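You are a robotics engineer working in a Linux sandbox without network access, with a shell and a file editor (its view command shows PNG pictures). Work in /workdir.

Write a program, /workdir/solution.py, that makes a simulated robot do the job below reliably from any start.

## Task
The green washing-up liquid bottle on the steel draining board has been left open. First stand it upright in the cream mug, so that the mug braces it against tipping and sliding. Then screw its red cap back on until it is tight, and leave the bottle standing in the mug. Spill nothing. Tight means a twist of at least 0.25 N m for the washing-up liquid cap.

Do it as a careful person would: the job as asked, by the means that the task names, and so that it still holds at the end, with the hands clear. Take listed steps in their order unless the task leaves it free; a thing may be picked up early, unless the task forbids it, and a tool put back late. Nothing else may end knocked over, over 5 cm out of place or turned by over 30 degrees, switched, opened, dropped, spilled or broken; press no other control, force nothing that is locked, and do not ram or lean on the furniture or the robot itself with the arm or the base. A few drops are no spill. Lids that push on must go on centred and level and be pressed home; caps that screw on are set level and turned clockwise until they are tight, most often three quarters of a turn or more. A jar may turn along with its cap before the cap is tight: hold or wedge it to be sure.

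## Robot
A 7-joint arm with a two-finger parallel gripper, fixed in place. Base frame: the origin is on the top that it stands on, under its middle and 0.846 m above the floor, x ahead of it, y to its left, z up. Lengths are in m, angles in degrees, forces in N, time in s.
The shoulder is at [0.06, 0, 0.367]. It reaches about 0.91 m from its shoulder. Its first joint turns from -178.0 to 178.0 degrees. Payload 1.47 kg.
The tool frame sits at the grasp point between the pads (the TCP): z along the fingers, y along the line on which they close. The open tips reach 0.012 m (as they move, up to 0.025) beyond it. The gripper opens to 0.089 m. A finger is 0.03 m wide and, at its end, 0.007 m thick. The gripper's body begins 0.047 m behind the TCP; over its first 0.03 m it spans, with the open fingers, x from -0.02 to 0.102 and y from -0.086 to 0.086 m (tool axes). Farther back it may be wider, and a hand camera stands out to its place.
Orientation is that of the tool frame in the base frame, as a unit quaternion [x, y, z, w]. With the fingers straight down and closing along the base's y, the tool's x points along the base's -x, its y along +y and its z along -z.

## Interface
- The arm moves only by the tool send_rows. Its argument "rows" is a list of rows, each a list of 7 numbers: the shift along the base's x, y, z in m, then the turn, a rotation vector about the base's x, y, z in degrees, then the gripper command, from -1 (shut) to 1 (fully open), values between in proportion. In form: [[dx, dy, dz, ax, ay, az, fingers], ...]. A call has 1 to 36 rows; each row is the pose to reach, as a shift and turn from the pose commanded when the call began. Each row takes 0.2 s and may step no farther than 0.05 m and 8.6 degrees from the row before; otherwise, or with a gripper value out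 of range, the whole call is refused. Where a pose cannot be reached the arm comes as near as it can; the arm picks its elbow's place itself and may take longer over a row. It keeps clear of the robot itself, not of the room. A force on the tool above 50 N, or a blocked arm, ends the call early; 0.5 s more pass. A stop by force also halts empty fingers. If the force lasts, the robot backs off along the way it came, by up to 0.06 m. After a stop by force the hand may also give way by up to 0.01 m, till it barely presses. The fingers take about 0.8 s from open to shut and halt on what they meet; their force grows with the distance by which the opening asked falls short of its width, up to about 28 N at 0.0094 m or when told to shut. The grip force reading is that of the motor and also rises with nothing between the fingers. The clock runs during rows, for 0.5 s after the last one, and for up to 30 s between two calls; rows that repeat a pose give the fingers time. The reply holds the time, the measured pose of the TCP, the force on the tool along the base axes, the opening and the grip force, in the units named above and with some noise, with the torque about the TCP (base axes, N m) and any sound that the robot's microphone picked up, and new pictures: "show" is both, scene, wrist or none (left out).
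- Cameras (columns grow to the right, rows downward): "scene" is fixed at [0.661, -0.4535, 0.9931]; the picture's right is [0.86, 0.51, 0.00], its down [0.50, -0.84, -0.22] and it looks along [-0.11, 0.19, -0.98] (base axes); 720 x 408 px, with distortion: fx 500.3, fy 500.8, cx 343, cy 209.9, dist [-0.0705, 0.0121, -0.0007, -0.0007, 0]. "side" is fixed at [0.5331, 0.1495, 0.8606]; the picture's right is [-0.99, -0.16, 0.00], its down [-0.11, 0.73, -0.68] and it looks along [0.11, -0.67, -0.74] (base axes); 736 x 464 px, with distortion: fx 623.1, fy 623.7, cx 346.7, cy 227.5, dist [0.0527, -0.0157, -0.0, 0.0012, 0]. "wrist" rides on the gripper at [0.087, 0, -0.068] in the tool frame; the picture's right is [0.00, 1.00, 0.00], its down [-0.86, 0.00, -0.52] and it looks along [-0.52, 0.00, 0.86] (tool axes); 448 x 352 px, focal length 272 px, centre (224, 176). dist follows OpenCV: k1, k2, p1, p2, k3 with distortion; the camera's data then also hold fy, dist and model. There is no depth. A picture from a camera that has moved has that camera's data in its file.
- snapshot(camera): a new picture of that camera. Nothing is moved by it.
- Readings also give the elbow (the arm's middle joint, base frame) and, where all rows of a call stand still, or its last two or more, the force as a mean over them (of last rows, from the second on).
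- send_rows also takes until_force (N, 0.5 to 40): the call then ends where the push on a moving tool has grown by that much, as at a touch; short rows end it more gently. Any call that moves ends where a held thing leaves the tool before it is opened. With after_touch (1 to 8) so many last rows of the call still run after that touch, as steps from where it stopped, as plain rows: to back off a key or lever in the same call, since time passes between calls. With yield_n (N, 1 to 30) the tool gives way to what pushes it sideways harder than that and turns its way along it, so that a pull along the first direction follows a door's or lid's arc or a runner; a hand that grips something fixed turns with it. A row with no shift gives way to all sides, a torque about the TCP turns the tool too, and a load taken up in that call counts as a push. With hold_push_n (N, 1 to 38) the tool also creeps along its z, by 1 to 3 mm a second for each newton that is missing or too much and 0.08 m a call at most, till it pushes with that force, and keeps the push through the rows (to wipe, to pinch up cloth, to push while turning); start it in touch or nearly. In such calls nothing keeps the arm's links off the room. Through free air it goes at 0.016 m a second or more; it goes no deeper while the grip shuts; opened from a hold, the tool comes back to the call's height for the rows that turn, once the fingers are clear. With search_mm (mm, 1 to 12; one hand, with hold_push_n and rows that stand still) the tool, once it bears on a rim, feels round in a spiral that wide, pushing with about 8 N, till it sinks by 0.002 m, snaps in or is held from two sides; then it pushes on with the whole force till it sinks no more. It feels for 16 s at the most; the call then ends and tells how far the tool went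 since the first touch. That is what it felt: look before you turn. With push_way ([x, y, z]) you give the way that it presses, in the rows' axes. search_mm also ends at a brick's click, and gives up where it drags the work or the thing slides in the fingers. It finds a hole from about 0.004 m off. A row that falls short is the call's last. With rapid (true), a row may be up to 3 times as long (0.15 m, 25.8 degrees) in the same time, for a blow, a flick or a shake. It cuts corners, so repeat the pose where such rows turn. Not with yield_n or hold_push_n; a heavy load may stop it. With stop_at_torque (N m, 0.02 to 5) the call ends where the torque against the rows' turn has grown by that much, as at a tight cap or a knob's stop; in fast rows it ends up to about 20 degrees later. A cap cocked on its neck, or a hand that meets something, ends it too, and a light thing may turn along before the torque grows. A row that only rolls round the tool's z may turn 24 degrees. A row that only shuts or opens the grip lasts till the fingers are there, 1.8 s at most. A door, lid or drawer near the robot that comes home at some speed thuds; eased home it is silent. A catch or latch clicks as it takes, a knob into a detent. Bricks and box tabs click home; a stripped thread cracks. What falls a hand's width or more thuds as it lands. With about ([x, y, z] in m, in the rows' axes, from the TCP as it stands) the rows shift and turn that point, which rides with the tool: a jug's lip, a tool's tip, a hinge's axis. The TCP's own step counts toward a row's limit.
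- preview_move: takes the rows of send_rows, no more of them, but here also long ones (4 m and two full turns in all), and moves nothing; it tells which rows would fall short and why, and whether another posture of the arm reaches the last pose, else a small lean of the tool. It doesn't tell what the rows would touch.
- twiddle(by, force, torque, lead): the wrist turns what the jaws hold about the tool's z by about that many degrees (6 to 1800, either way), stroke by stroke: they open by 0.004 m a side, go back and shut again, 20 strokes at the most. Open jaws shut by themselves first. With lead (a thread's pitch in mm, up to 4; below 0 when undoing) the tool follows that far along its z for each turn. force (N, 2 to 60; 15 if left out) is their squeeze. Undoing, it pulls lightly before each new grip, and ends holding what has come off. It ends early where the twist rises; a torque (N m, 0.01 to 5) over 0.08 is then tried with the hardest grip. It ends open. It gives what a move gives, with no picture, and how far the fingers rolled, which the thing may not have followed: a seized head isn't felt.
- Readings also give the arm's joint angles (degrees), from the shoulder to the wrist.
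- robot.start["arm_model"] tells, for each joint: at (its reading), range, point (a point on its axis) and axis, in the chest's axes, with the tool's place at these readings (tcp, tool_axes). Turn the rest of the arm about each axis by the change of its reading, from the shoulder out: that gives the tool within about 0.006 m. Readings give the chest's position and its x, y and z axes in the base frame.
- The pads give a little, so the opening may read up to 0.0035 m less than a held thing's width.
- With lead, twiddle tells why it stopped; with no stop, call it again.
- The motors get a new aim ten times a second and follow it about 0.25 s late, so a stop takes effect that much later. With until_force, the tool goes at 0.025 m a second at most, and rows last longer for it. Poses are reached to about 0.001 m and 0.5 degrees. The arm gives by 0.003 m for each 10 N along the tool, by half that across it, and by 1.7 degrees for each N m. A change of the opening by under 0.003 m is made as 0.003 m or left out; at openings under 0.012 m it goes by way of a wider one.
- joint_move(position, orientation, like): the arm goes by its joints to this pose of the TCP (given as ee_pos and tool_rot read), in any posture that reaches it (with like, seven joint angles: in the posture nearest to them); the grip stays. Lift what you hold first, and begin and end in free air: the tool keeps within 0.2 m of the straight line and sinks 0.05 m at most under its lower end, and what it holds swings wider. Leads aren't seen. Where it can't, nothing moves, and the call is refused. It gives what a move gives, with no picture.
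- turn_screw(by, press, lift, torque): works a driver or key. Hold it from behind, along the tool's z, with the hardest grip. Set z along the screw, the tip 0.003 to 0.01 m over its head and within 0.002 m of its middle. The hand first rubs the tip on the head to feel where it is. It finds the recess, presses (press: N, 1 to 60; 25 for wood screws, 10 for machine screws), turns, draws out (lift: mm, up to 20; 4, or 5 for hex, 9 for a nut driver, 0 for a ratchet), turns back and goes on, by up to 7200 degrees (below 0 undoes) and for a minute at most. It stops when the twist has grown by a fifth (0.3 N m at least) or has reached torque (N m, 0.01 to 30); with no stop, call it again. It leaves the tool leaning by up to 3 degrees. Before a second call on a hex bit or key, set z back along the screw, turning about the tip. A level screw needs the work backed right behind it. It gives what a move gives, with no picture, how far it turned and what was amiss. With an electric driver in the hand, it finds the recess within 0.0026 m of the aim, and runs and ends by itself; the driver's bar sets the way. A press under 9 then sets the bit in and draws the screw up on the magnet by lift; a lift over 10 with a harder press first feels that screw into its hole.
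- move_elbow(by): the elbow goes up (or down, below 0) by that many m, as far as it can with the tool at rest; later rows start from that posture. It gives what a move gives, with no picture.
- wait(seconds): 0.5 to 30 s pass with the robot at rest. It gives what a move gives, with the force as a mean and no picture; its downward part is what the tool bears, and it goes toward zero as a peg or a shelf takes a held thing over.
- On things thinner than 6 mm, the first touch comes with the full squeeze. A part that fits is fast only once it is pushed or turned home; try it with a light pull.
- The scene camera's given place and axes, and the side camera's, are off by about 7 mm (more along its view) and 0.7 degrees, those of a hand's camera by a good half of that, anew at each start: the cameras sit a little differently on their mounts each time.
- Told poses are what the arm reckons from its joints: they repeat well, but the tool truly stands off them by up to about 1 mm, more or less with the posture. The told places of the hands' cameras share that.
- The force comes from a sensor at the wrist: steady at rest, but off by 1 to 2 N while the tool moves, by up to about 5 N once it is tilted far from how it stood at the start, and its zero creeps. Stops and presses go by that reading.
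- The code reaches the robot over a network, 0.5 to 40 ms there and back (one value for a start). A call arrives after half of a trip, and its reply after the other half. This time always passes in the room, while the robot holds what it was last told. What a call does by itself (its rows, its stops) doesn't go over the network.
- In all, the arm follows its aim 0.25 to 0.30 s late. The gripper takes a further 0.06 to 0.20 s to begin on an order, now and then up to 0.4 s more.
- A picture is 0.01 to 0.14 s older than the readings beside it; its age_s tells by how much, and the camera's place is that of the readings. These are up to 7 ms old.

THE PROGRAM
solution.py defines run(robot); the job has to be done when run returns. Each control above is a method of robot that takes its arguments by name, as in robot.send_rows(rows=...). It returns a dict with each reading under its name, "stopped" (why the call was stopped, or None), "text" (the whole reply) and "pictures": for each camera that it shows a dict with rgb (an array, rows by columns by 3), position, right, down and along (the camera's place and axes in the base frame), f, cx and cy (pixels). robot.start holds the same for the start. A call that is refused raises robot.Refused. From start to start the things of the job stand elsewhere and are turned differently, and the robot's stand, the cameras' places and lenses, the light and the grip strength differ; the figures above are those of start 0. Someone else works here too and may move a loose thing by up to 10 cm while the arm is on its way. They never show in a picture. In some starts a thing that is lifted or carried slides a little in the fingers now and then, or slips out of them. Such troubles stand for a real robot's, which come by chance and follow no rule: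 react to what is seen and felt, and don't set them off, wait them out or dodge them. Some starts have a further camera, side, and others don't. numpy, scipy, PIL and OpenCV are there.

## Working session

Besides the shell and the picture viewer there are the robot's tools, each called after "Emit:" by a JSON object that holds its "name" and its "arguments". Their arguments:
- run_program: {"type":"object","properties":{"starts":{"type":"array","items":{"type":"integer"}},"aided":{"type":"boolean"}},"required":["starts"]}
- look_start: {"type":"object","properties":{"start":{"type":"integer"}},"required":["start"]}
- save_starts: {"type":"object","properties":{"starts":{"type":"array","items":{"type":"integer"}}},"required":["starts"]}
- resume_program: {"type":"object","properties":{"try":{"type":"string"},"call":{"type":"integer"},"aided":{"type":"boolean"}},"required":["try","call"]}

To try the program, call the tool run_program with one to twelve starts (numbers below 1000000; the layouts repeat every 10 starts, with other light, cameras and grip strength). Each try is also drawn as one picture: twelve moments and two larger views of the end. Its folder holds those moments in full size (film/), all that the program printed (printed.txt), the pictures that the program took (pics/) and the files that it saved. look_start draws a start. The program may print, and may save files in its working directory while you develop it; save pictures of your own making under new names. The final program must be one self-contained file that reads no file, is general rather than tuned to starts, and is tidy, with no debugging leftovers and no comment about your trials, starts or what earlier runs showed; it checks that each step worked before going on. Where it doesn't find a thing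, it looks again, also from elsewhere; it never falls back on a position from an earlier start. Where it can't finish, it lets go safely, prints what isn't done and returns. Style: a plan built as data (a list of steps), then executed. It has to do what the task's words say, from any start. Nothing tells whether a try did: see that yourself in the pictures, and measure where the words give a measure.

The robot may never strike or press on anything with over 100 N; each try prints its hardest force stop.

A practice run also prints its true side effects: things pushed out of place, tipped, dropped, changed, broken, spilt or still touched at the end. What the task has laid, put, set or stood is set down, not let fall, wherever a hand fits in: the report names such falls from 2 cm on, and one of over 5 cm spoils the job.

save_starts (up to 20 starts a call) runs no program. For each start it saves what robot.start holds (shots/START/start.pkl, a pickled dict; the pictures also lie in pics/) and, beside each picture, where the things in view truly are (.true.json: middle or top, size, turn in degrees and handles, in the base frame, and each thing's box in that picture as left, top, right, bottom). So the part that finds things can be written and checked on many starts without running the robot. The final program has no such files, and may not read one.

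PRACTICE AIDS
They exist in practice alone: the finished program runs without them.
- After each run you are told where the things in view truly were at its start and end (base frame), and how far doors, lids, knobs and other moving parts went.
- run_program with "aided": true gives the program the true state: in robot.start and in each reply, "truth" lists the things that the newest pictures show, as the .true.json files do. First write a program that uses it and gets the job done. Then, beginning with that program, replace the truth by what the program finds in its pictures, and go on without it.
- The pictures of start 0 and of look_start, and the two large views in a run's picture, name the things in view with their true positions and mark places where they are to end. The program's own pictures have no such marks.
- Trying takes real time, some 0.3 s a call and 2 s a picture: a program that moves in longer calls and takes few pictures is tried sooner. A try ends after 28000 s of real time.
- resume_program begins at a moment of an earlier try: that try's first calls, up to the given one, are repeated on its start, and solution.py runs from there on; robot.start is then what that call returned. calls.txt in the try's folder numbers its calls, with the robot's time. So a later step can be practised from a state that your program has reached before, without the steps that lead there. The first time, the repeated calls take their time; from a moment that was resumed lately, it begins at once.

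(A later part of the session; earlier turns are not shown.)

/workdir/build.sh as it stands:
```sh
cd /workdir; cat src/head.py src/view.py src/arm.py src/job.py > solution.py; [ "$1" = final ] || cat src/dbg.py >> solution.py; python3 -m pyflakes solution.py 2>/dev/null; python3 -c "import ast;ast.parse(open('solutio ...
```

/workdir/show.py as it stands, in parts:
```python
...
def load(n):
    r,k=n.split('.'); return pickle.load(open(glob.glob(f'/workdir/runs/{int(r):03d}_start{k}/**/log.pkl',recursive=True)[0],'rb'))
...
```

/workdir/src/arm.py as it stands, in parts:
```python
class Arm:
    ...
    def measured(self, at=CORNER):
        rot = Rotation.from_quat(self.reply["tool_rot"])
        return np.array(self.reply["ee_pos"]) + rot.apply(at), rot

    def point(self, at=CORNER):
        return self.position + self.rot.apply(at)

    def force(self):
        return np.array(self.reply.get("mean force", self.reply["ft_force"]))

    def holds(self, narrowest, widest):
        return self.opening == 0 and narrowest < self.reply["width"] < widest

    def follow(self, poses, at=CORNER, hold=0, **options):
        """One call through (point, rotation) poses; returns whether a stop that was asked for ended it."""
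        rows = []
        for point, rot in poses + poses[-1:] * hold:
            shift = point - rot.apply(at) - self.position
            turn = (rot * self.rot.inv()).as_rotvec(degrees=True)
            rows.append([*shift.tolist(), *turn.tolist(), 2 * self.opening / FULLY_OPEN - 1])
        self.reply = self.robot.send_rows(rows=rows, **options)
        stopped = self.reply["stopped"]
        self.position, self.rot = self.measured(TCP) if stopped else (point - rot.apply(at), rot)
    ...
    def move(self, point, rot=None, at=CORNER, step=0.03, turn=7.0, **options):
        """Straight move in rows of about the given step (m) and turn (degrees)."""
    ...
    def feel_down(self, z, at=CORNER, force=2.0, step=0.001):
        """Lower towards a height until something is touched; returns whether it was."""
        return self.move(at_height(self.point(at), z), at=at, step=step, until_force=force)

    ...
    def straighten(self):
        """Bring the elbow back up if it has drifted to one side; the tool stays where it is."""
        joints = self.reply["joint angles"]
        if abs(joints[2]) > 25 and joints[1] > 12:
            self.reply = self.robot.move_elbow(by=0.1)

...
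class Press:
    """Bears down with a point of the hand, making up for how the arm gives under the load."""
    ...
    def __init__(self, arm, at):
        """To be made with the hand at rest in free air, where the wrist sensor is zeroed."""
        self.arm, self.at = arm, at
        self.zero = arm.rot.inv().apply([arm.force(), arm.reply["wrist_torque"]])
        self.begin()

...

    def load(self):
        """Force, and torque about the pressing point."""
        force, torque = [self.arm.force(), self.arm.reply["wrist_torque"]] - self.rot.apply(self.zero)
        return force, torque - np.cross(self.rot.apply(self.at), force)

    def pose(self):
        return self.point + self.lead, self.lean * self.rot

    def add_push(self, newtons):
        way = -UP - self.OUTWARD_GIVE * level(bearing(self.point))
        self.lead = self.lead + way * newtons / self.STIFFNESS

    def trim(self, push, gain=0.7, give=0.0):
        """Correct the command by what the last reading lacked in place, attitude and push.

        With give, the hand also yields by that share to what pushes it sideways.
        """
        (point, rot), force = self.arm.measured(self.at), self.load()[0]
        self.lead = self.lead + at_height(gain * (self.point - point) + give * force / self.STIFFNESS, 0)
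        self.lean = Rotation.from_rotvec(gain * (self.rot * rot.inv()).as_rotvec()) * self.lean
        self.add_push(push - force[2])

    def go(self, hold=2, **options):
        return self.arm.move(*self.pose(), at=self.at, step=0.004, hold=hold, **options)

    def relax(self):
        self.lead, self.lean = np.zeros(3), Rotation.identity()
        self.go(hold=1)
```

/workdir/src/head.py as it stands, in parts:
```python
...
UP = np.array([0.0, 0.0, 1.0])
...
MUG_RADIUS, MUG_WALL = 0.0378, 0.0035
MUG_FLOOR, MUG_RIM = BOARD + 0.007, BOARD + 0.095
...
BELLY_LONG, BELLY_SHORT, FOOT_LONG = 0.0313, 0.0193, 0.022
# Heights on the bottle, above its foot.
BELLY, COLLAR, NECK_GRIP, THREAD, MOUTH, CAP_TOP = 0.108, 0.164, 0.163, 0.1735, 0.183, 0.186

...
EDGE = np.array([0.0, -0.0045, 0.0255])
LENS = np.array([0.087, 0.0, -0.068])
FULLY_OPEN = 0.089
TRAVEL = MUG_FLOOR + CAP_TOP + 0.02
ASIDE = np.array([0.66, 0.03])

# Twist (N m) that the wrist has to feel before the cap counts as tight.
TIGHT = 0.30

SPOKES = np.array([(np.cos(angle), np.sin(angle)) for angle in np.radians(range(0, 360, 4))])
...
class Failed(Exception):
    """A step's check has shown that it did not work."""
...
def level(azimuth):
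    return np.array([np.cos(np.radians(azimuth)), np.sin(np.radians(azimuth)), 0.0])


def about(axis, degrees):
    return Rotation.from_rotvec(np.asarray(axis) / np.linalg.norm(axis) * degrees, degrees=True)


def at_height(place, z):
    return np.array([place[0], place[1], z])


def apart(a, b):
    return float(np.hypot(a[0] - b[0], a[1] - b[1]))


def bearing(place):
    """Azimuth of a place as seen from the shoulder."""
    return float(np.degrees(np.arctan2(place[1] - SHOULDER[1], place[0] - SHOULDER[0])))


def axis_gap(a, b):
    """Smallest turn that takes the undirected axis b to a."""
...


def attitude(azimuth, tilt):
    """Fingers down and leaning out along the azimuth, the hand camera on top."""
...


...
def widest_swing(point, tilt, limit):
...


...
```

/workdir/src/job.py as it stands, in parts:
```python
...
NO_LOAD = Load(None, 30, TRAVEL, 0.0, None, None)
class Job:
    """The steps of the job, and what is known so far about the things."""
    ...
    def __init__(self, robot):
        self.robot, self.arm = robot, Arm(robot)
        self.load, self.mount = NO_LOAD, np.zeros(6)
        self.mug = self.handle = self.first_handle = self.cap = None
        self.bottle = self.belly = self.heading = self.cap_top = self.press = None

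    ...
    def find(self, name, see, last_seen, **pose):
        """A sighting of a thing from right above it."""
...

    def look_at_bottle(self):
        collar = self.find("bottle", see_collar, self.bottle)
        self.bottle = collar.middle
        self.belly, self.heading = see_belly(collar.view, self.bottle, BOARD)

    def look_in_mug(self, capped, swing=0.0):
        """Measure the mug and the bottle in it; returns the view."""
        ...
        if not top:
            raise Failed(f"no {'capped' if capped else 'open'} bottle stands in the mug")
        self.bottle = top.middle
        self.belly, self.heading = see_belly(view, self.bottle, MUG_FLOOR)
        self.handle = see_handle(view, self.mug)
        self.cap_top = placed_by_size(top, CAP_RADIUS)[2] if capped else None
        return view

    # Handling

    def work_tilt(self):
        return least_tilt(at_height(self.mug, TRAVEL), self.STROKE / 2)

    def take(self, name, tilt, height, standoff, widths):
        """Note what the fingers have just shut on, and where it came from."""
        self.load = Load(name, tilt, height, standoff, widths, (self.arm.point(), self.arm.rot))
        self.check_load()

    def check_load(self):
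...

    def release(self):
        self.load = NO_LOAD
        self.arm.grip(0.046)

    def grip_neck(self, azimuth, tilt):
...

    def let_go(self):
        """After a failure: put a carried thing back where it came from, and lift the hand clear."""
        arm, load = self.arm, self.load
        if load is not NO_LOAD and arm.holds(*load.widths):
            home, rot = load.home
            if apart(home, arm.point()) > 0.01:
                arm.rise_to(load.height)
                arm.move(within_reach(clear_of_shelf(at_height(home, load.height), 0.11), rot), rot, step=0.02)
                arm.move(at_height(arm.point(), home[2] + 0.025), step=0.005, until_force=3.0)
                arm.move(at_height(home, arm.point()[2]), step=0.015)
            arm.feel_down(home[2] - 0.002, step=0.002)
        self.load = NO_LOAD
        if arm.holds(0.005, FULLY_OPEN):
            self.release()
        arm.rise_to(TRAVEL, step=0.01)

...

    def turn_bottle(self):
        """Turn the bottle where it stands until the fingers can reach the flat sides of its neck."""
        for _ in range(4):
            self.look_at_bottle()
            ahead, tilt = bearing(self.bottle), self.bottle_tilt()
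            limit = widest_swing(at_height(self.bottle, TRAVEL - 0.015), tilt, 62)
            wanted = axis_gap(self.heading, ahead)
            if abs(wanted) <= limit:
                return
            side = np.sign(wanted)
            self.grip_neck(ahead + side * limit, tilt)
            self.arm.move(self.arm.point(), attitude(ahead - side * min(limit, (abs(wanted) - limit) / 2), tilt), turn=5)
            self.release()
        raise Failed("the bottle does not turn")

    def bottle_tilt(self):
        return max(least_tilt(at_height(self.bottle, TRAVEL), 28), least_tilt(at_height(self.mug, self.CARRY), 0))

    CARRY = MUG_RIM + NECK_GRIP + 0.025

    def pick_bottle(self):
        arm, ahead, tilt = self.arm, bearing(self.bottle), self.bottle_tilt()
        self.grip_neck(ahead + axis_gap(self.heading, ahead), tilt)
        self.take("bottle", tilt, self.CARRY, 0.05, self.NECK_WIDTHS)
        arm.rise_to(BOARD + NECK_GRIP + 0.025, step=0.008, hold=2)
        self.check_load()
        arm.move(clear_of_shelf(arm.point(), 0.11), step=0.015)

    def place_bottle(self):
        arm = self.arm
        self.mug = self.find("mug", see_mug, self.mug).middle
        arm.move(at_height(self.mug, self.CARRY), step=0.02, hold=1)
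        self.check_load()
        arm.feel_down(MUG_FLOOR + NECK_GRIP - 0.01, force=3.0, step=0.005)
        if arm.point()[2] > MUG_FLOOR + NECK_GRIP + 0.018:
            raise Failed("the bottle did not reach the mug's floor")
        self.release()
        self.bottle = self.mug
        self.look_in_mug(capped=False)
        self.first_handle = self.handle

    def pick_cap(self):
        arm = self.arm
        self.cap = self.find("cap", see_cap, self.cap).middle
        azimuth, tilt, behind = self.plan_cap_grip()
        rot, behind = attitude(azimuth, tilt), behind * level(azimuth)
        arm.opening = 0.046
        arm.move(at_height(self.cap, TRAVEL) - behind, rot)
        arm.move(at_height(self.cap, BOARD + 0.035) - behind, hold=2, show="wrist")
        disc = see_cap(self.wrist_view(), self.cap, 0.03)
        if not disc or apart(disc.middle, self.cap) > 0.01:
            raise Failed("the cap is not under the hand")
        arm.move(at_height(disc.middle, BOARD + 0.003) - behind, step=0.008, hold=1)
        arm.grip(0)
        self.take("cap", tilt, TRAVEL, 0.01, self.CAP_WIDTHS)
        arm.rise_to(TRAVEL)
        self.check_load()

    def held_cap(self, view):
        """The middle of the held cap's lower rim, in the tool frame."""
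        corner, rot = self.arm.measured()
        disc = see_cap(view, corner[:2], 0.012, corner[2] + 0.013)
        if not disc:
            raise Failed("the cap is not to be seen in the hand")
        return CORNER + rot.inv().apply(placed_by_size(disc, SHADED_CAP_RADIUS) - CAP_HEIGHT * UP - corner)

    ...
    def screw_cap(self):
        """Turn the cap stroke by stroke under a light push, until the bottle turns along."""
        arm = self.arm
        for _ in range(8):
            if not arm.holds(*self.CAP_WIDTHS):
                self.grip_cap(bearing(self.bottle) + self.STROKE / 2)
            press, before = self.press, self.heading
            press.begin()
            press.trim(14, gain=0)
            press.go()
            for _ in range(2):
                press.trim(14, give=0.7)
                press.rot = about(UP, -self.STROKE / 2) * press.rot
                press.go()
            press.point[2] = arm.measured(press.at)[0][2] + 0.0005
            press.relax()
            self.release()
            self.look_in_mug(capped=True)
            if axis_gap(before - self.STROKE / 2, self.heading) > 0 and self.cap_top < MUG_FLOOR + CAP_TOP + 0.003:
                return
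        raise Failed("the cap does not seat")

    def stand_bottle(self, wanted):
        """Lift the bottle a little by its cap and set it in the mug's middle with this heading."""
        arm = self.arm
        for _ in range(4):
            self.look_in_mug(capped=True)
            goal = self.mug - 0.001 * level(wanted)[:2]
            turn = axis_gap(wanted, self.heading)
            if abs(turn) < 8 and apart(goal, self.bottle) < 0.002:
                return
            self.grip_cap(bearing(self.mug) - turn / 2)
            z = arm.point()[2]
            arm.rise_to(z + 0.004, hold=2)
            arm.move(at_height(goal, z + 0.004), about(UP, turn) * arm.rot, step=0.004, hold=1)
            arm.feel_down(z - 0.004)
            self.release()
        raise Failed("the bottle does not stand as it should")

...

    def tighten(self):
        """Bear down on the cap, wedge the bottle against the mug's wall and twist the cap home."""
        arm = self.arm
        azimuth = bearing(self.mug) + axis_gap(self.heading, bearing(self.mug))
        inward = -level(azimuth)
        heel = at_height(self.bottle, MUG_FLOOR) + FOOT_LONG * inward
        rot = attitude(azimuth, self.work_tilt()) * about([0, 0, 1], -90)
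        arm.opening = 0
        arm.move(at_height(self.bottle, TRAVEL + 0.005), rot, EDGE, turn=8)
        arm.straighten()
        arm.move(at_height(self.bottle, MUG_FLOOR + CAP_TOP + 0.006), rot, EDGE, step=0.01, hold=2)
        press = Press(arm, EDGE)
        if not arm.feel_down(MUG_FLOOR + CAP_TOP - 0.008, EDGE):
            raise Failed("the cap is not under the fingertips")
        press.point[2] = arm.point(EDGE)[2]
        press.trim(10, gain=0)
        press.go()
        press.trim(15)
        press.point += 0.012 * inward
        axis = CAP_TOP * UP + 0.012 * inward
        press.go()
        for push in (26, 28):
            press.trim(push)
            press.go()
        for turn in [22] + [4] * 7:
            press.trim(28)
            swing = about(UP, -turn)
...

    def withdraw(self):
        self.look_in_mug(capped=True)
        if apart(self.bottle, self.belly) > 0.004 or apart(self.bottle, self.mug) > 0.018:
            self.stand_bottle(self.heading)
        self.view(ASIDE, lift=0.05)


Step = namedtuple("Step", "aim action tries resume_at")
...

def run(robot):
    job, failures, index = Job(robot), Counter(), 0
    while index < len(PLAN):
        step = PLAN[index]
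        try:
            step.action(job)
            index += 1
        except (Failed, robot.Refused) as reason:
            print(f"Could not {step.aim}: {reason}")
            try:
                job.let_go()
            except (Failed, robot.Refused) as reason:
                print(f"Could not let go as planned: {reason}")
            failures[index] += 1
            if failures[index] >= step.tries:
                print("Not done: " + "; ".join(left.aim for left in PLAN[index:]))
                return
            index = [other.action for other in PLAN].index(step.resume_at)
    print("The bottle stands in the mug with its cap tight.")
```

View /workdir/v/held.png

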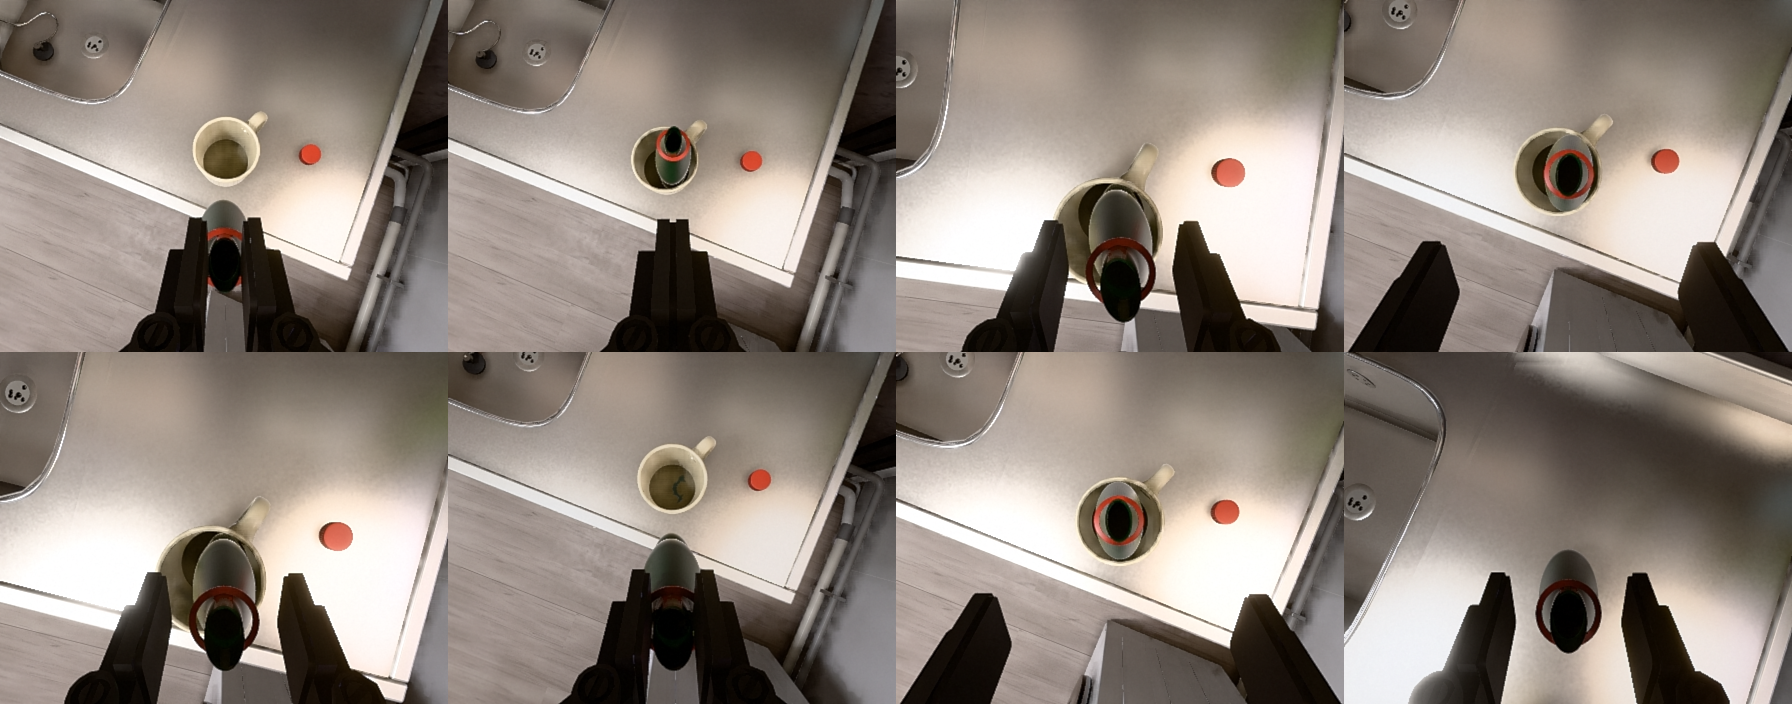

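```bash
cd /workdir && python3 - <<'E'
from show import *
import cv2,glob
L=load('33.26')
a=L[52]['o']['pictures']['wrist']['rgb'][80:170,180:270,::-1]; b=L[33]['o']['pictures']['wrist']['rgb'][105:195,180:270,::-1]
cv2.imwrite('v/held.png',cv2.resize(np.hstack([b,a]),None,fx=6,fy=6,interpolation=cv2.INTER_CUBIC))
for i in range(34,53): 
    t=L[i]['o']['text']
    print(i,[l for l in t.split('\n') if 'sound' in l.lower() or 'heard' in l.lower()])
E
```

```text
34 []
35 []
36 []
37 []
38 []
39 []
40 []
41 []
42 []
43 []
44 []
45 []
46 []
47 []
48 []
49 []
50 []
51 []
52 []
```

View /workdir/v/held.png

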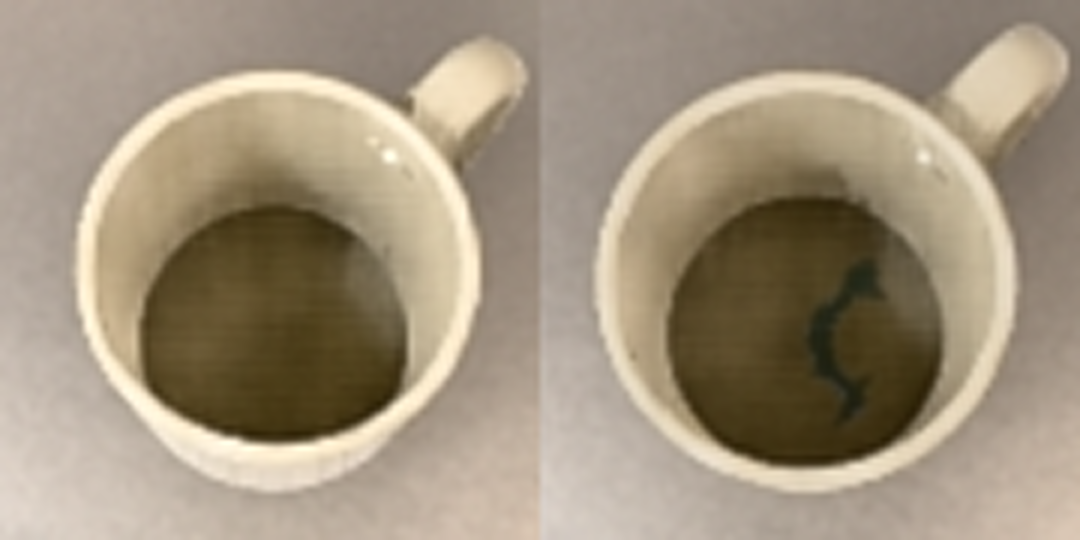

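```bash
cd /workdir && cp -r src src_v33 && python3 - <<'E'
s=open('src/head.py').read()
s=s.replace("import cv2\n","")
s=s.replace("0.108, 0.164, 0.163,","0.108, 0.164, 0.159,")
s=s.replace("""ASIDE = np.array([0.66, 0.03])

# Twist (N m) that the wrist has to feel before the cap counts as tight.
TIGHT = 0.30
""","""CARRY = MUG_RIM + NECK_GRIP + 0.028
ASIDE = np.array([0.66, 0.03])

# Pushes (N) on the cap. Under the last one the mug holds on the board until the cap is tight.
LIGHT_PUSH, FIRM_PUSH, FULL_PUSH = 14.0, 28.0, 46.0
""")
s=s.replace("FULLY_OPEN = 0.089","FULLY_OPEN, HALF_OPEN = 0.089, 0.046")
open('src/head.py','w').write(s)

s=open('src/job.py').read()
s=s.replace("0.046","HALF_OPEN").replace("self.CARRY","CARRY").replace("    CARRY = MUG_RIM + NECK_GRIP + 0.025\n\n","")
def cut(s,name):
    a=s.index("    def %s("%name); b=s.index("\n    def ",a+5) if "\n    def " in s[a+5:] else s.index("\n\nStep = ")
    return s[:a]+s[b+1:], s[a:b+1]
s,tilt=cut(s,'bottle_tilt'); s,held=cut(s,'held_cap'); s,stand=cut(s,'stand_bottle'); s,_=cut(s,'tighten'); s,_=cut(s,'turn_bottle'); s,_=cut(s,'place_bottle')
s=s.replace("    # Handling\n\n",held+"    # Handling\n\n"+tilt)
s=s.replace("    def let_go(",stand+'''    def wedge_bottle(self):
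        """Bear down on the cap, lean the bottle on its heel and swing its belly into the mug's wall.

        Returns the press and the bottle's axis, from its foot to the cap.
        """
        arm = self.arm
        azimuth = bearing(self.mug) + axis_gap(self.heading, bearing(self.mug))
        heel = at_height(self.bottle, MUG_FLOOR) - FOOT_LONG * level(azimuth)
        lean = -0.012 * level(azimuth)
        rot = attitude(azimuth, self.work_tilt()) * about([0, 0, 1], -90)
        arm.opening = 0
        arm.move(at_height(self.bottle, TRAVEL + 0.005), rot, EDGE, turn=8)
        arm.straighten()
        arm.move(at_height(self.bottle, MUG_FLOOR + CAP_TOP + 0.006), rot, EDGE, step=0.01, hold=2)
        press = Press(arm, EDGE)
        if not arm.feel_down(MUG_FLOOR + CAP_TOP - 0.008, EDGE):
            raise Failed("the cap is not under the fingertips")
        press.point[2] = arm.point(EDGE)[2]
        press.trim(10, gain=0)
        press.go()
        press.trim(LIGHT_PUSH)
        press.point += lean
        press.go()
        axis = CAP_TOP * UP + lean
        for push, turn in ((FIRM_PUSH - 2, 0), (FIRM_PUSH, 0), (FIRM_PUSH, 22), (FIRM_PUSH, 12)):
            press.trim(push)
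            swing = about(UP, -turn)
            press.point, press.rot, axis = heel + swing.apply(press.point - heel), swing * press.rot, swing.apply(axis)
            press.go()
        if abs(press.push() - FIRM_PUSH) > 6:
            raise Failed("the bottle does not bear the push")
        return press, axis

    def twist_cap(self, press, axis, degrees):
        """One brisk turn under the full push; returns whether the arm went through with it."""
        firm, poses = press.lead, []
        full = press.lead_for(FULL_PUSH)
        for share, turn in ((0.55, 0), (1, 0), (1, 0), (1, 0.5), (0.85, 1), (0.85, 1), (0.35, 1), (-0.2, 1)):
            poses.append((press.point + firm + share * (full - firm),
                          press.lean * about(axis, -turn * degrees) * press.rot))
        press.rot = about(axis, -degrees) * press.rot
        try:
            self.arm.follow(poses, EDGE, rapid=True)
        except Failed as reason:
            print(f"The twist ended early: {reason}")
            return False
        press.relax()
        return True

    def let_go(''')
s=s.replace("    def pick_bottle(",'''    def turn_bottle(self):
        """Turn the bottle where it stands until the fingers can reach the flat sides of its neck."""
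        for _ in range(4):
            ahead, tilt = bearing(self.bottle), self.bottle_tilt()
            limit = widest_swing(at_height(self.bottle, TRAVEL - 0.015), tilt, 62)
            wanted = axis_gap(self.heading, ahead)
            if abs(wanted) <= limit:
                return
            side, beyond = np.sign(wanted), min(limit, (abs(wanted) - limit) / 2)
            self.grip_neck(ahead + side * limit, tilt)
            self.arm.move(self.arm.point(), attitude(ahead - side * beyond, tilt), turn=5)
            self.release()
            self.find_bottle()
        raise Failed("the bottle does not turn")

    def pick_bottle(''')
s,look=cut(s,'look_at_bottle')
s=s.replace("    def turn_bottle(",look.replace('look_at_bottle','find_bottle')+"    def turn_bottle(")
s=s.replace("    def pick_cap(",'''    def place_bottle(self):
        """Lower the bottle by touch, since it may have slid down in the fingers."""
        arm, standing = self.arm, MUG_FLOOR + NECK_GRIP
        self.mug = self.find("mug", see_mug, self.mug).middle
        arm.move(at_height(self.mug, CARRY), step=0.02, hold=1)
        self.check_load()
        if arm.feel_down(standing + 0.03, force=3.0, step=0.005):
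            raise Failed("the bottle met something on its way down")
        if not arm.feel_down(standing - 0.01, step=0.002):
            raise Failed("the mug's floor was not to be felt")
        self.release()

    def check_bottle(self):
        self.look_in_mug(capped=False)

    def pick_cap(''')
s=s.replace("    def withdraw(",'''    def tighten(self):
        """Twist the cap on the wedged bottle until the weighted mug turns along with it."""
        mug_turn = 0.0
        for degrees in (48, 40, 40):
            self.stand_bottle(bearing(self.mug) + 35)
            before = self.handle
            press, axis = self.wedge_bottle()
            complete = self.twist_cap(press, axis, degrees)
            self.arm.move(self.arm.point(EDGE) - at_height(axis, 0), at=EDGE, step=0.003)
            self.arm.move(at_height(self.arm.point(EDGE), TRAVEL + 0.005), at=EDGE, step=0.004)
            self.look_in_mug(capped=True)
            turned = axis_gap(before, self.handle)
            mug_turn += turned
            print("round", complete, turned)
            if turned >= (3 if complete else 6) or mug_turn > 14:
                return
        raise Failed("the twist never grew enough to turn the mug")

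    def withdraw(''')
s,_=cut(s,'line_up')
s=s.replace('''    def withdraw(self):
        self.look_in_mug(capped=True)
''','''    def withdraw(self):
''')
s=s.replace('''        arm, load = self.arm, self.load
        if load is not NO_LOAD and arm.holds(*load.widths):''','''        arm, load, self.load = self.arm, self.load, NO_LOAD
        if load is not NO_LOAD and arm.holds(*load.widths):''').replace('''        self.load = NO_LOAD
        if arm.holds(0.005''','''        elif load is not NO_LOAD:
            setattr(self, load.name, arm.point()[:2])
        if arm.holds(0.005''')
s=s.replace("self.handle = self.first_handle = self.cap","self.handle = self.cap")
s=s.replace("press.trim(14","press.trim(LIGHT_PUSH")
s=s.replace('''    # Handling

''','''    def bottle_in_mug(self):
        return apart(self.bottle, self.mug) < MUG_RADIUS

    # Handling

''')
a=s.index("Step = "); b=s.index("def run(")
s=s[:a]+'''Step = namedtuple("Step", "aim action tries resume_at unless", defaults=[None])

PLAN = [
    Step("look for the bottle, the mug and the cap", Job.survey, 1, Job.survey),
    Step("calibrate the hand camera on the mug's rim", Job.calibrate, 3, Job.calibrate),
    Step("find the bottle", Job.find_bottle, 2, Job.find_bottle),
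    Step("turn the bottle to suit the hand", Job.turn_bottle, 4, Job.find_bottle, unless=Job.bottle_in_mug),
    Step("pick up the bottle", Job.pick_bottle, 8, Job.find_bottle, unless=Job.bottle_in_mug),
    Step("stand the bottle in the mug", Job.place_bottle, 4, Job.find_bottle, unless=Job.bottle_in_mug),
    Step("see the bottle standing in the mug", Job.check_bottle, 3, Job.find_bottle),
    Step("pick up the cap", Job.pick_cap, 8, Job.pick_cap),
    Step("set the cap on the neck", Job.set_cap, 4, Job.pick_cap),
    Step("screw the cap down", Job.screw_cap, 2, Job.pick_cap),
    Step("tighten the cap", Job.tighten, 3, Job.tighten),
    Step("leave the bottle upright and take the hand away", Job.withdraw, 2, Job.withdraw),
]


'''+s[b:]
s=s.replace("""            step.action(job)
""","""            if not (step.unless and step.unless(job)):
                step.action(job)
""")
open('src/job.py','w').write(s)

s=open('src/arm.py').read()
s=s.replace('''self.zero = arm.rot.inv().apply([arm.force(), arm.reply["wrist_torque"]])''','''self.zero = arm.rot.inv().apply(arm.force())''')
a=s.index("    def load(self):"); b=s.index("    def trim(")
s=s[:a]+'''    def force(self):
        return self.arm.force() - self.rot.apply(self.zero)

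    def push(self):
        return self.force()[2]

    def way(self):
        return -UP - self.OUTWARD_GIVE * level(bearing(self.point))

    def lead_for(self, push):
        """The lead that gives a push, going by the stiffness that the present one shows."""
        sunk = self.arm.measured(self.at)[0][2] - self.arm.point(self.at)[2]
        return self.lead + self.way() * sunk * (push / self.push() - 1)

'''+s[b:]
s=s.replace("self.load()[0]","self.force()").replace("        self.add_push(push - force[2])\n","").replace('''/ self.STIFFNESS, 0)
''','''/ self.STIFFNESS, 0)
        self.lead = self.lead + self.way() * (push - force[2]) / self.STIFFNESS
''')
s=s.replace('''    def go(self, hold=2, **options):
        return self.arm.move(*self.pose(), at=self.at, step=0.004, hold=hold, **options)''','''    def go(self, hold=2):
        self.arm.move(self.point + self.lead, self.lean * self.rot, self.at, step=0.004, hold=hold)''')
open('src/arm.py','w').write(s)
E
sh build.sh; sed -n '/^class Job/,$p' solution.py | grep -n "def "
```

```text
882 solution.py
9:    def __init__(self, robot):
17:    def wrist_view(self):
20:    def view(self, place, swing=0.0, short=0.0, lift=0.0):
36:    def leads(self, see, last_seen):
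49:    def find(self, name, see, last_seen, **pose):
61:    def look_in_mug(self, capped, swing=0.0):
77:    def held_cap(self, view):
85:    def bottle_in_mug(self):
90:    def bottle_tilt(self):
93:    def work_tilt(self):
96:    def take(self, name, tilt, height, standoff, widths):
101:    def check_load(self):
105:    def release(self):
109:    def grip_neck(self, azimuth, tilt):
119:    def grip_cap(self, azimuth):
130:    def plan_cap_grip(self):
148:    def stand_bottle(self, wanted):
165:    def wedge_bottle(self):
198:    def twist_cap(self, press, axis, degrees):
214:    def let_go(self):
233:    def survey(self):
238:    def calibrate(self):
245:    def find_bottle(self):
250:    def turn_bottle(self):
265:    def pick_bottle(self):
273:    def place_bottle(self):
285:    def check_bottle(self):
288:    def pick_cap(self):
305:    def set_cap(self):
320:    def screw_cap(self):
342:    def tighten(self):
360:    def withdraw(self):
384:def run(robot):
408:    def __init__(s,robot):
410:    def note(s,name,o,k):
415:    def __getattr__(s,name):
416:        def f(**k):
420:def run(robot):
```

Emit:
{"name": "run_program", "arguments": {"starts": [30,31,32,33,34,35,36,37,38,39,20,22], "aided": true}}

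```text
start 30: the program ran to its end; ended at 242 s after 128 calls; force stops 2, the hardest at 56 N; side effects: none; picture: runs/046_start30/film.png
truly, at the start (base frame, m): washing-up liquid bottle middle [0.733, -0.46, 0.143], turned -173.0 degrees; china mug top [0.7, -0.247, 0.059], turned -152.0 degrees
truly, at the end (base frame, m): washing-up liquid bottle middle [0.696, -0.262, 0.15], turned -30.0 degrees; washing-up liquid cap middle [0.696, -0.262, 0.237], turned 90.0 degrees; mug middle [0.683, -0.258, 0.099], turned -172.0 degrees
The twist ended early: stopped in row 5: the force on the tool passed its limit at 56 N (the readings are from after the stop); the commanded pose is now the measured one
round False 4.0
The twist ended early: stopped in row 6: the force on the tool passed its limit at 54 N (the readings are from after the stop); the commanded pose is now the measured one
round False 16.0
The bottle stands in the mug with its cap tight.

start 31: the program ran to its end; ended at 324 s after 171 calls; force stops 4, the hardest at 57 N; side effects: none; picture: runs/046_start31/film.png
truly, at the start (base frame, m): washing-up liquid bottle middle [0.757, -0.431, 0.143], turned -177.0 degrees; china mug top [0.706, -0.178, 0.059], turned 69.0 degrees
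truly, at the end (base frame, m): washing-up liquid bottle middle [0.704, -0.185, 0.15], turned -5.0 degrees; washing-up liquid cap middle [0.704, -0.185, 0.237], turned 116.0 degrees; mug middle [0.715, -0.165, 0.099], turned 62.0 degrees
The twist ended early: stopped in row 5: the force on the tool passed its limit at 55 N (the readings are from after the stop); the commanded pose is now the measured one
round False 0.0
The twist ended early: stopped in row 7: the force on the tool passed its limit at 52 N (the readings are from after the stop); the commanded pose is now the measured one
round False 0.0
The twist ended early: stopped in row 6: the force on the tool passed its limit at 53 N (the readings are from after the stop); the commanded pose is now the measured one
round False 0.0
Could not tighten the cap: the twist never grew enough to turn the mug
The twist ended early: stopped in row 5: the force on the tool passed its limit at 57 N (the readings are from after the stop); the commanded pose is now the measured one
round False 6.0
The bottle stands in the mug with its cap tight.

start 32: the program ran to its end; ended at 199 s after 98 calls; force stops 0; side effects: none; picture: runs/046_start32/film.png
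truly, at the start (base frame, m): washing-up liquid bottle middle [0.614, -0.235, 0.143], turned 144.0 degrees; china mug top [0.792, -0.206, 0.059], turned -179.0 degrees
truly, at the end (base frame, m): washing-up liquid bottle middle [0.788, -0.222, 0.15], turned -30.0 degrees; china mug top [0.793, -0.213, 0.059], turned 166.0 degrees; washing-up liquid cap middle [0.788, -0.222, 0.237], turned 92.0 degrees; mug middle [0.776, -0.208, 0.099], turned 166.0 degrees
truly, parts that move: cold tap spout turns from 0 (shut) to 60 (open) degrees: 0 at the start, 0 to 0 on the way, 0 at the end
round True 14.0
The bottle stands in the mug with its cap tight.

start 33: the program ran to its end; ended at 453 s after 253 calls; force stops 6, the hardest at 62 N; side effects: none; picture: runs/046_start33/film.png
truly, at the start (base frame, m): washing-up liquid bottle middle [0.811, -0.323, 0.143], turned 90.0 degrees; china mug top [0.638, -0.242, 0.059], turned 166.0 degrees
truly, at the end (base frame, m): washing-up liquid bottle middle [0.635, -0.252, 0.15], turned -9.0 degrees; washing-up liquid cap middle [0.635, -0.252, 0.237], turned 118.0 degrees; mug middle [0.621, -0.238, 0.099], turned 158.0 degrees
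truly, parts that move: cold tap spout turns from 0 (shut) to 60 (open) degrees: 0 at the start, 0 to 0 on the way, 0 at the end; cold tap lever turns from 0 (shut) to 60 (open) degrees: -0 at the start, -0 to -0 on the way, -0 at the end
The twist ended early: stopped in row 5: the force on the tool passed its limit at 58 N (the readings are from after the stop); the commanded pose is now the measured one
round False -1.0
The twist ended early: stopped in row 5: the force on the tool passed its limit at 59 N (the readings are from after the stop); the commanded pose is now the measured one
round False 0.0
The twist ended early: stopped in row 6: the force on the tool passed its limit at 55 N (the readings are from after the stop); the commanded pose is now the measured one
round False -1.0
Could not tighten the cap: the twist never grew enough to turn the mug
The twist ended early: stopped in row 5: the force on the tool passed its limit at 62 N (the readings are from after the stop); the commanded pose is now the measured one
round False -1.0
The twist ended early: stopped in row 5: the force on the tool passed its limit at 57 N (the readings are from after the stop); the commanded pose is now the measured one
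round False -1.0
The twist ended early: stopped in row 5: the force on the tool passed its limit at 58 N (the readings are from after the stop); the commanded pose is now the measured one
round False 6.0
The bottle stands in the mug with its cap tight.

start 34: the program ran to its end; ended at 253 s after 132 calls; force stops 0; side effects: none; picture: runs/046_start34/film.png
truly, at the start (base frame, m): washing-up liquid bottle middle [0.742, -0.437, 0.143], turned 58.0 degrees; china mug top [0.754, -0.209, 0.059], turned 145.0 degrees; washing-up liquid cap middle [0.629, -0.332, 0.06], turned 135.0 degrees
truly, at the end (base frame, m): washing-up liquid bottle middle [0.751, -0.222, 0.15], turned -29.0 degrees; washing-up liquid cap middle [0.751, -0.222, 0.237], turned 86.0 degrees; mug middle [0.743, -0.2, 0.099], turned 136.0 degrees
truly, parts that move: cold tap spout turns from 0 (shut) to 60 (open) degrees: 0 at the start, 0 to 0 on the way, 0 at the end; pedal bin lid turns from 0 (shut) to 75 (open) degrees: -0 at the start, -0 to -0 on the way, -0 at the end
Could not pick up the bottle: stopped in row 4: the held thing left the tool; the commanded pose is now the measured one
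Could not stand the bottle in the mug: the bottle met something on its way down
round True 9.0
The bottle stands in the mug with its cap tight.

start 35: the program ran to its end; ended at 309 s after 165 calls; force stops 3, the hardest at 55 N; side effects: none; picture: runs/046_start35/film.png
truly, at the start (base frame, m): washing-up liquid bottle middle [0.66, -0.39, 0.143], turned 26.0 degrees; china mug top [0.824, -0.17, 0.059], turned -44.0 degrees
truly, at the end (base frame, m): washing-up liquid bottle middle [0.823, -0.183, 0.15], turned 174.0 degrees; washing-up liquid cap middle [0.823, -0.183, 0.237], turned 110.0 degrees; mug middle [0.834, -0.189, 0.099], turned -54.0 degrees
truly, parts that move: cold tap spout turns from 0 (shut) to 60 (open) degrees: 0 at the start, 0 to 0 on the way, 0 at the end; cold tap lever turns from 0 (shut) to 60 (open) degrees: -0 at the start, -0 to -0 on the way, -0 at the end
The twist ended early: stopped in row 5: the force on the tool passed its limit at 55 N (the readings are from after the stop); the commanded pose is now the measured one
round False 0.0
The twist ended early: stopped in row 6: the force on the tool passed its limit at 51 N (the readings are from after the stop); the commanded pose is now the measured one
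round False 5.0
The twist ended early: stopped in row 6: the force on the tool passed its limit at 52 N (the readings are from after the stop); the commanded pose is now the measured one
round False 7.0
The bottle stands in the mug with its cap tight.

start 36: the program ran to its end; ended at 251 s after 125 calls; force stops 2, the hardest at 57 N; side effects: none; picture: runs/046_start36/film.png
truly, at the start (base frame, m): washing-up liquid bottle middle [0.795, -0.409, 0.143], turned 156.0 degrees; china mug top [0.634, -0.247, 0.059], turned -67.0 degrees
truly, at the end (base frame, m): washing-up liquid bottle middle [0.631, -0.255, 0.15], turned -18.0 degrees; washing-up liquid cap middle [0.631, -0.255, 0.237], turned 86.0 degrees; mug middle [0.64, -0.266, 0.099], turned -72.0 degrees
truly, parts that move: cold tap lever turns from 0 (shut) to 60 (open) degrees: -0 at the start, -0 to -0 on the way, -0 at the end; cold tap spout turns from 0 (shut) to 60 (open) degrees: 0 at the start, 0 to 0 on the way, 0 at the end
The twist ended early: stopped in row 5: the force on the tool passed its limit at 57 N (the readings are from after the stop); the commanded pose is now the measured one
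round False 1.0
The twist ended early: stopped in row 5: the force on the tool passed its limit at 57 N (the readings are from after the stop); the commanded pose is now the measured one
round False 6.0
The bottle stands in the mug with its cap tight.

start 37: the program ran to its end; ended at 247 s after 129 calls; force stops 2, the hardest at 56 N; side effects: none; picture: runs/046_start37/film.png
truly, at the start (base frame, m): washing-up liquid bottle middle [0.648, -0.507, 0.143], turned 50.0 degrees; china mug top [0.648, -0.274, 0.059], turned 74.0 degrees
truly, at the end (base frame, m): washing-up liquid bottle middle [0.644, -0.285, 0.15], turned 158.0 degrees; china mug top [0.648, -0.278, 0.059], turned 65.0 degrees; washing-up liquid cap middle [0.644, -0.285, 0.237], turned 56.0 degrees; mug middle [0.656, -0.262, 0.099], turned 65.0 degrees
truly, parts that move: pedal bin lid turns from 0 (shut) to 75 (open) degrees: -0 at the start, -0 to -0 on the way, -0 at the end
The twist ended early: stopped in row 5: the force on the tool passed its limit at 56 N (the readings are from after the stop); the commanded pose is now the measured one
round False 0.0
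The twist ended early: stopped in row 6: the force on the tool passed its limit at 55 N (the readings are from after the stop); the commanded pose is now the measured one
round False 10.0
The bottle stands in the mug with its cap tight.

start 38: the program ran to its end; ended at 187 s after 96 calls; force stops 0; side effects: none; picture: runs/046_start38/film.png
truly, at the start (base frame, m): washing-up liquid bottle middle [0.641, -0.24, 0.143], turned 11.0 degrees; china mug top [0.718, -0.18, 0.059], turned 31.0 degrees
truly, at the end (base frame, m): washing-up liquid bottle middle [0.715, -0.192, 0.15], turned 163.0 degrees; washing-up liquid cap middle [0.715, -0.192, 0.237], turned 113.0 degrees; mug middle [0.734, -0.174, 0.099], turned 27.0 degrees
truly, parts that move: cold tap spout turns from 0 (shut) to 60 (open) degrees: 0 at the start, 0 to 0 on the way, 0 at the end; pedal bin lid turns from 0 (shut) to 75 (open) degrees: -0 at the start, -0 to -0 on the way, -0 at the end
round True 3.0
The bottle stands in the mug with its cap tight.

start 39: the program ran to its end; ended at 304 s after 163 calls; force stops 3, the hardest at 58 N; side effects: none; picture: runs/046_start39/film.png
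truly, at the start (base frame, m): washing-up liquid bottle middle [0.707, -0.379, 0.143], turned -109.0 degrees; china mug top [0.674, -0.209, 0.059], turned 108.0 degrees; mug middle [0.668, -0.192, 0.099], turned 108.0 degrees; washing-up liquid cap middle [0.629, -0.332, 0.06], turned 135.0 degrees
truly, at the end (base frame, m): washing-up liquid bottle middle [0.673, -0.221, 0.15], turned 168.0 degrees; washing-up liquid cap middle [0.673, -0.221, 0.237], turned 102.0 degrees; mug middle [0.675, -0.196, 0.099], turned 94.0 degrees
truly, parts that move: pedal bin lid turns from 0 (shut) to 75 (open) degrees: -0 at the start, -0 to -0 on the way, -0 at the end
The twist ended early: stopped in row 5: the force on the tool passed its limit at 58 N (the readings are from after the stop); the commanded pose is now the measured one
round False 2.0
The twist ended early: stopped in row 6: the force on the tool passed its limit at 56 N (the readings are from after the stop); the commanded pose is now the measured one
round False 2.0
The twist ended early: stopped in row 6: the force on the tool passed its limit at 56 N (the readings are from after the stop); the commanded pose is now the measured one
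round False 8.0
The bottle stands in the mug with its cap tight.

start 20: the program ran to its end; ended at 246 s after 128 calls; force stops 2, the hardest at 53 N; side effects: none; picture: runs/046_start20/film.png
truly, at the start (base frame, m): washing-up liquid bottle middle [0.733, -0.46, 0.143], turned -173.0 degrees; china mug top [0.7, -0.247, 0.059], turned -152.0 degrees
truly, at the end (base frame, m): washing-up liquid bottle middle [0.695, -0.259, 0.15], turned -32.0 degrees; washing-up liquid cap middle [0.695, -0.259, 0.237], turned 85.0 degrees; mug middle [0.683, -0.257, 0.099], turned -166.0 degrees
The twist ended early: stopped in row 5: the force on the tool passed its limit at 53 N (the readings are from after the stop); the commanded pose is now the measured one
round False 0.0
The twist ended early: stopped in row 6: the force on the tool passed its limit at 53 N (the readings are from after the stop); the commanded pose is now the measured one
round False 14.0
The bottle stands in the mug with its cap tight.

start 22: the program ran to its end; ended at 195 s after 96 calls; force stops 0; side effects: none; picture: runs/046_start22/film.png
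truly, at the start (base frame, m): washing-up liquid bottle middle [0.614, -0.235, 0.143], turned 144.0 degrees; china mug top [0.792, -0.206, 0.059], turned -179.0 degrees
truly, at the end (base frame, m): washing-up liquid bottle middle [0.788, -0.222, 0.15], turned -24.0 degrees; washing-up liquid cap middle [0.788, -0.222, 0.237], turned 98.0 degrees; mug middle [0.775, -0.208, 0.099], turned 166.0 degrees
truly, parts that move: cold tap spout turns from 0 (shut) to 60 (open) degrees: 0 at the start, 0 to 0 on the way, 0 at the end; cold tap lever turns from 0 (shut) to 60 (open) degrees: -0 at the start, -0 to -0 on the way, -0 at the end
round True 14.0
The bottle stands in the mug with its cap tight.
```

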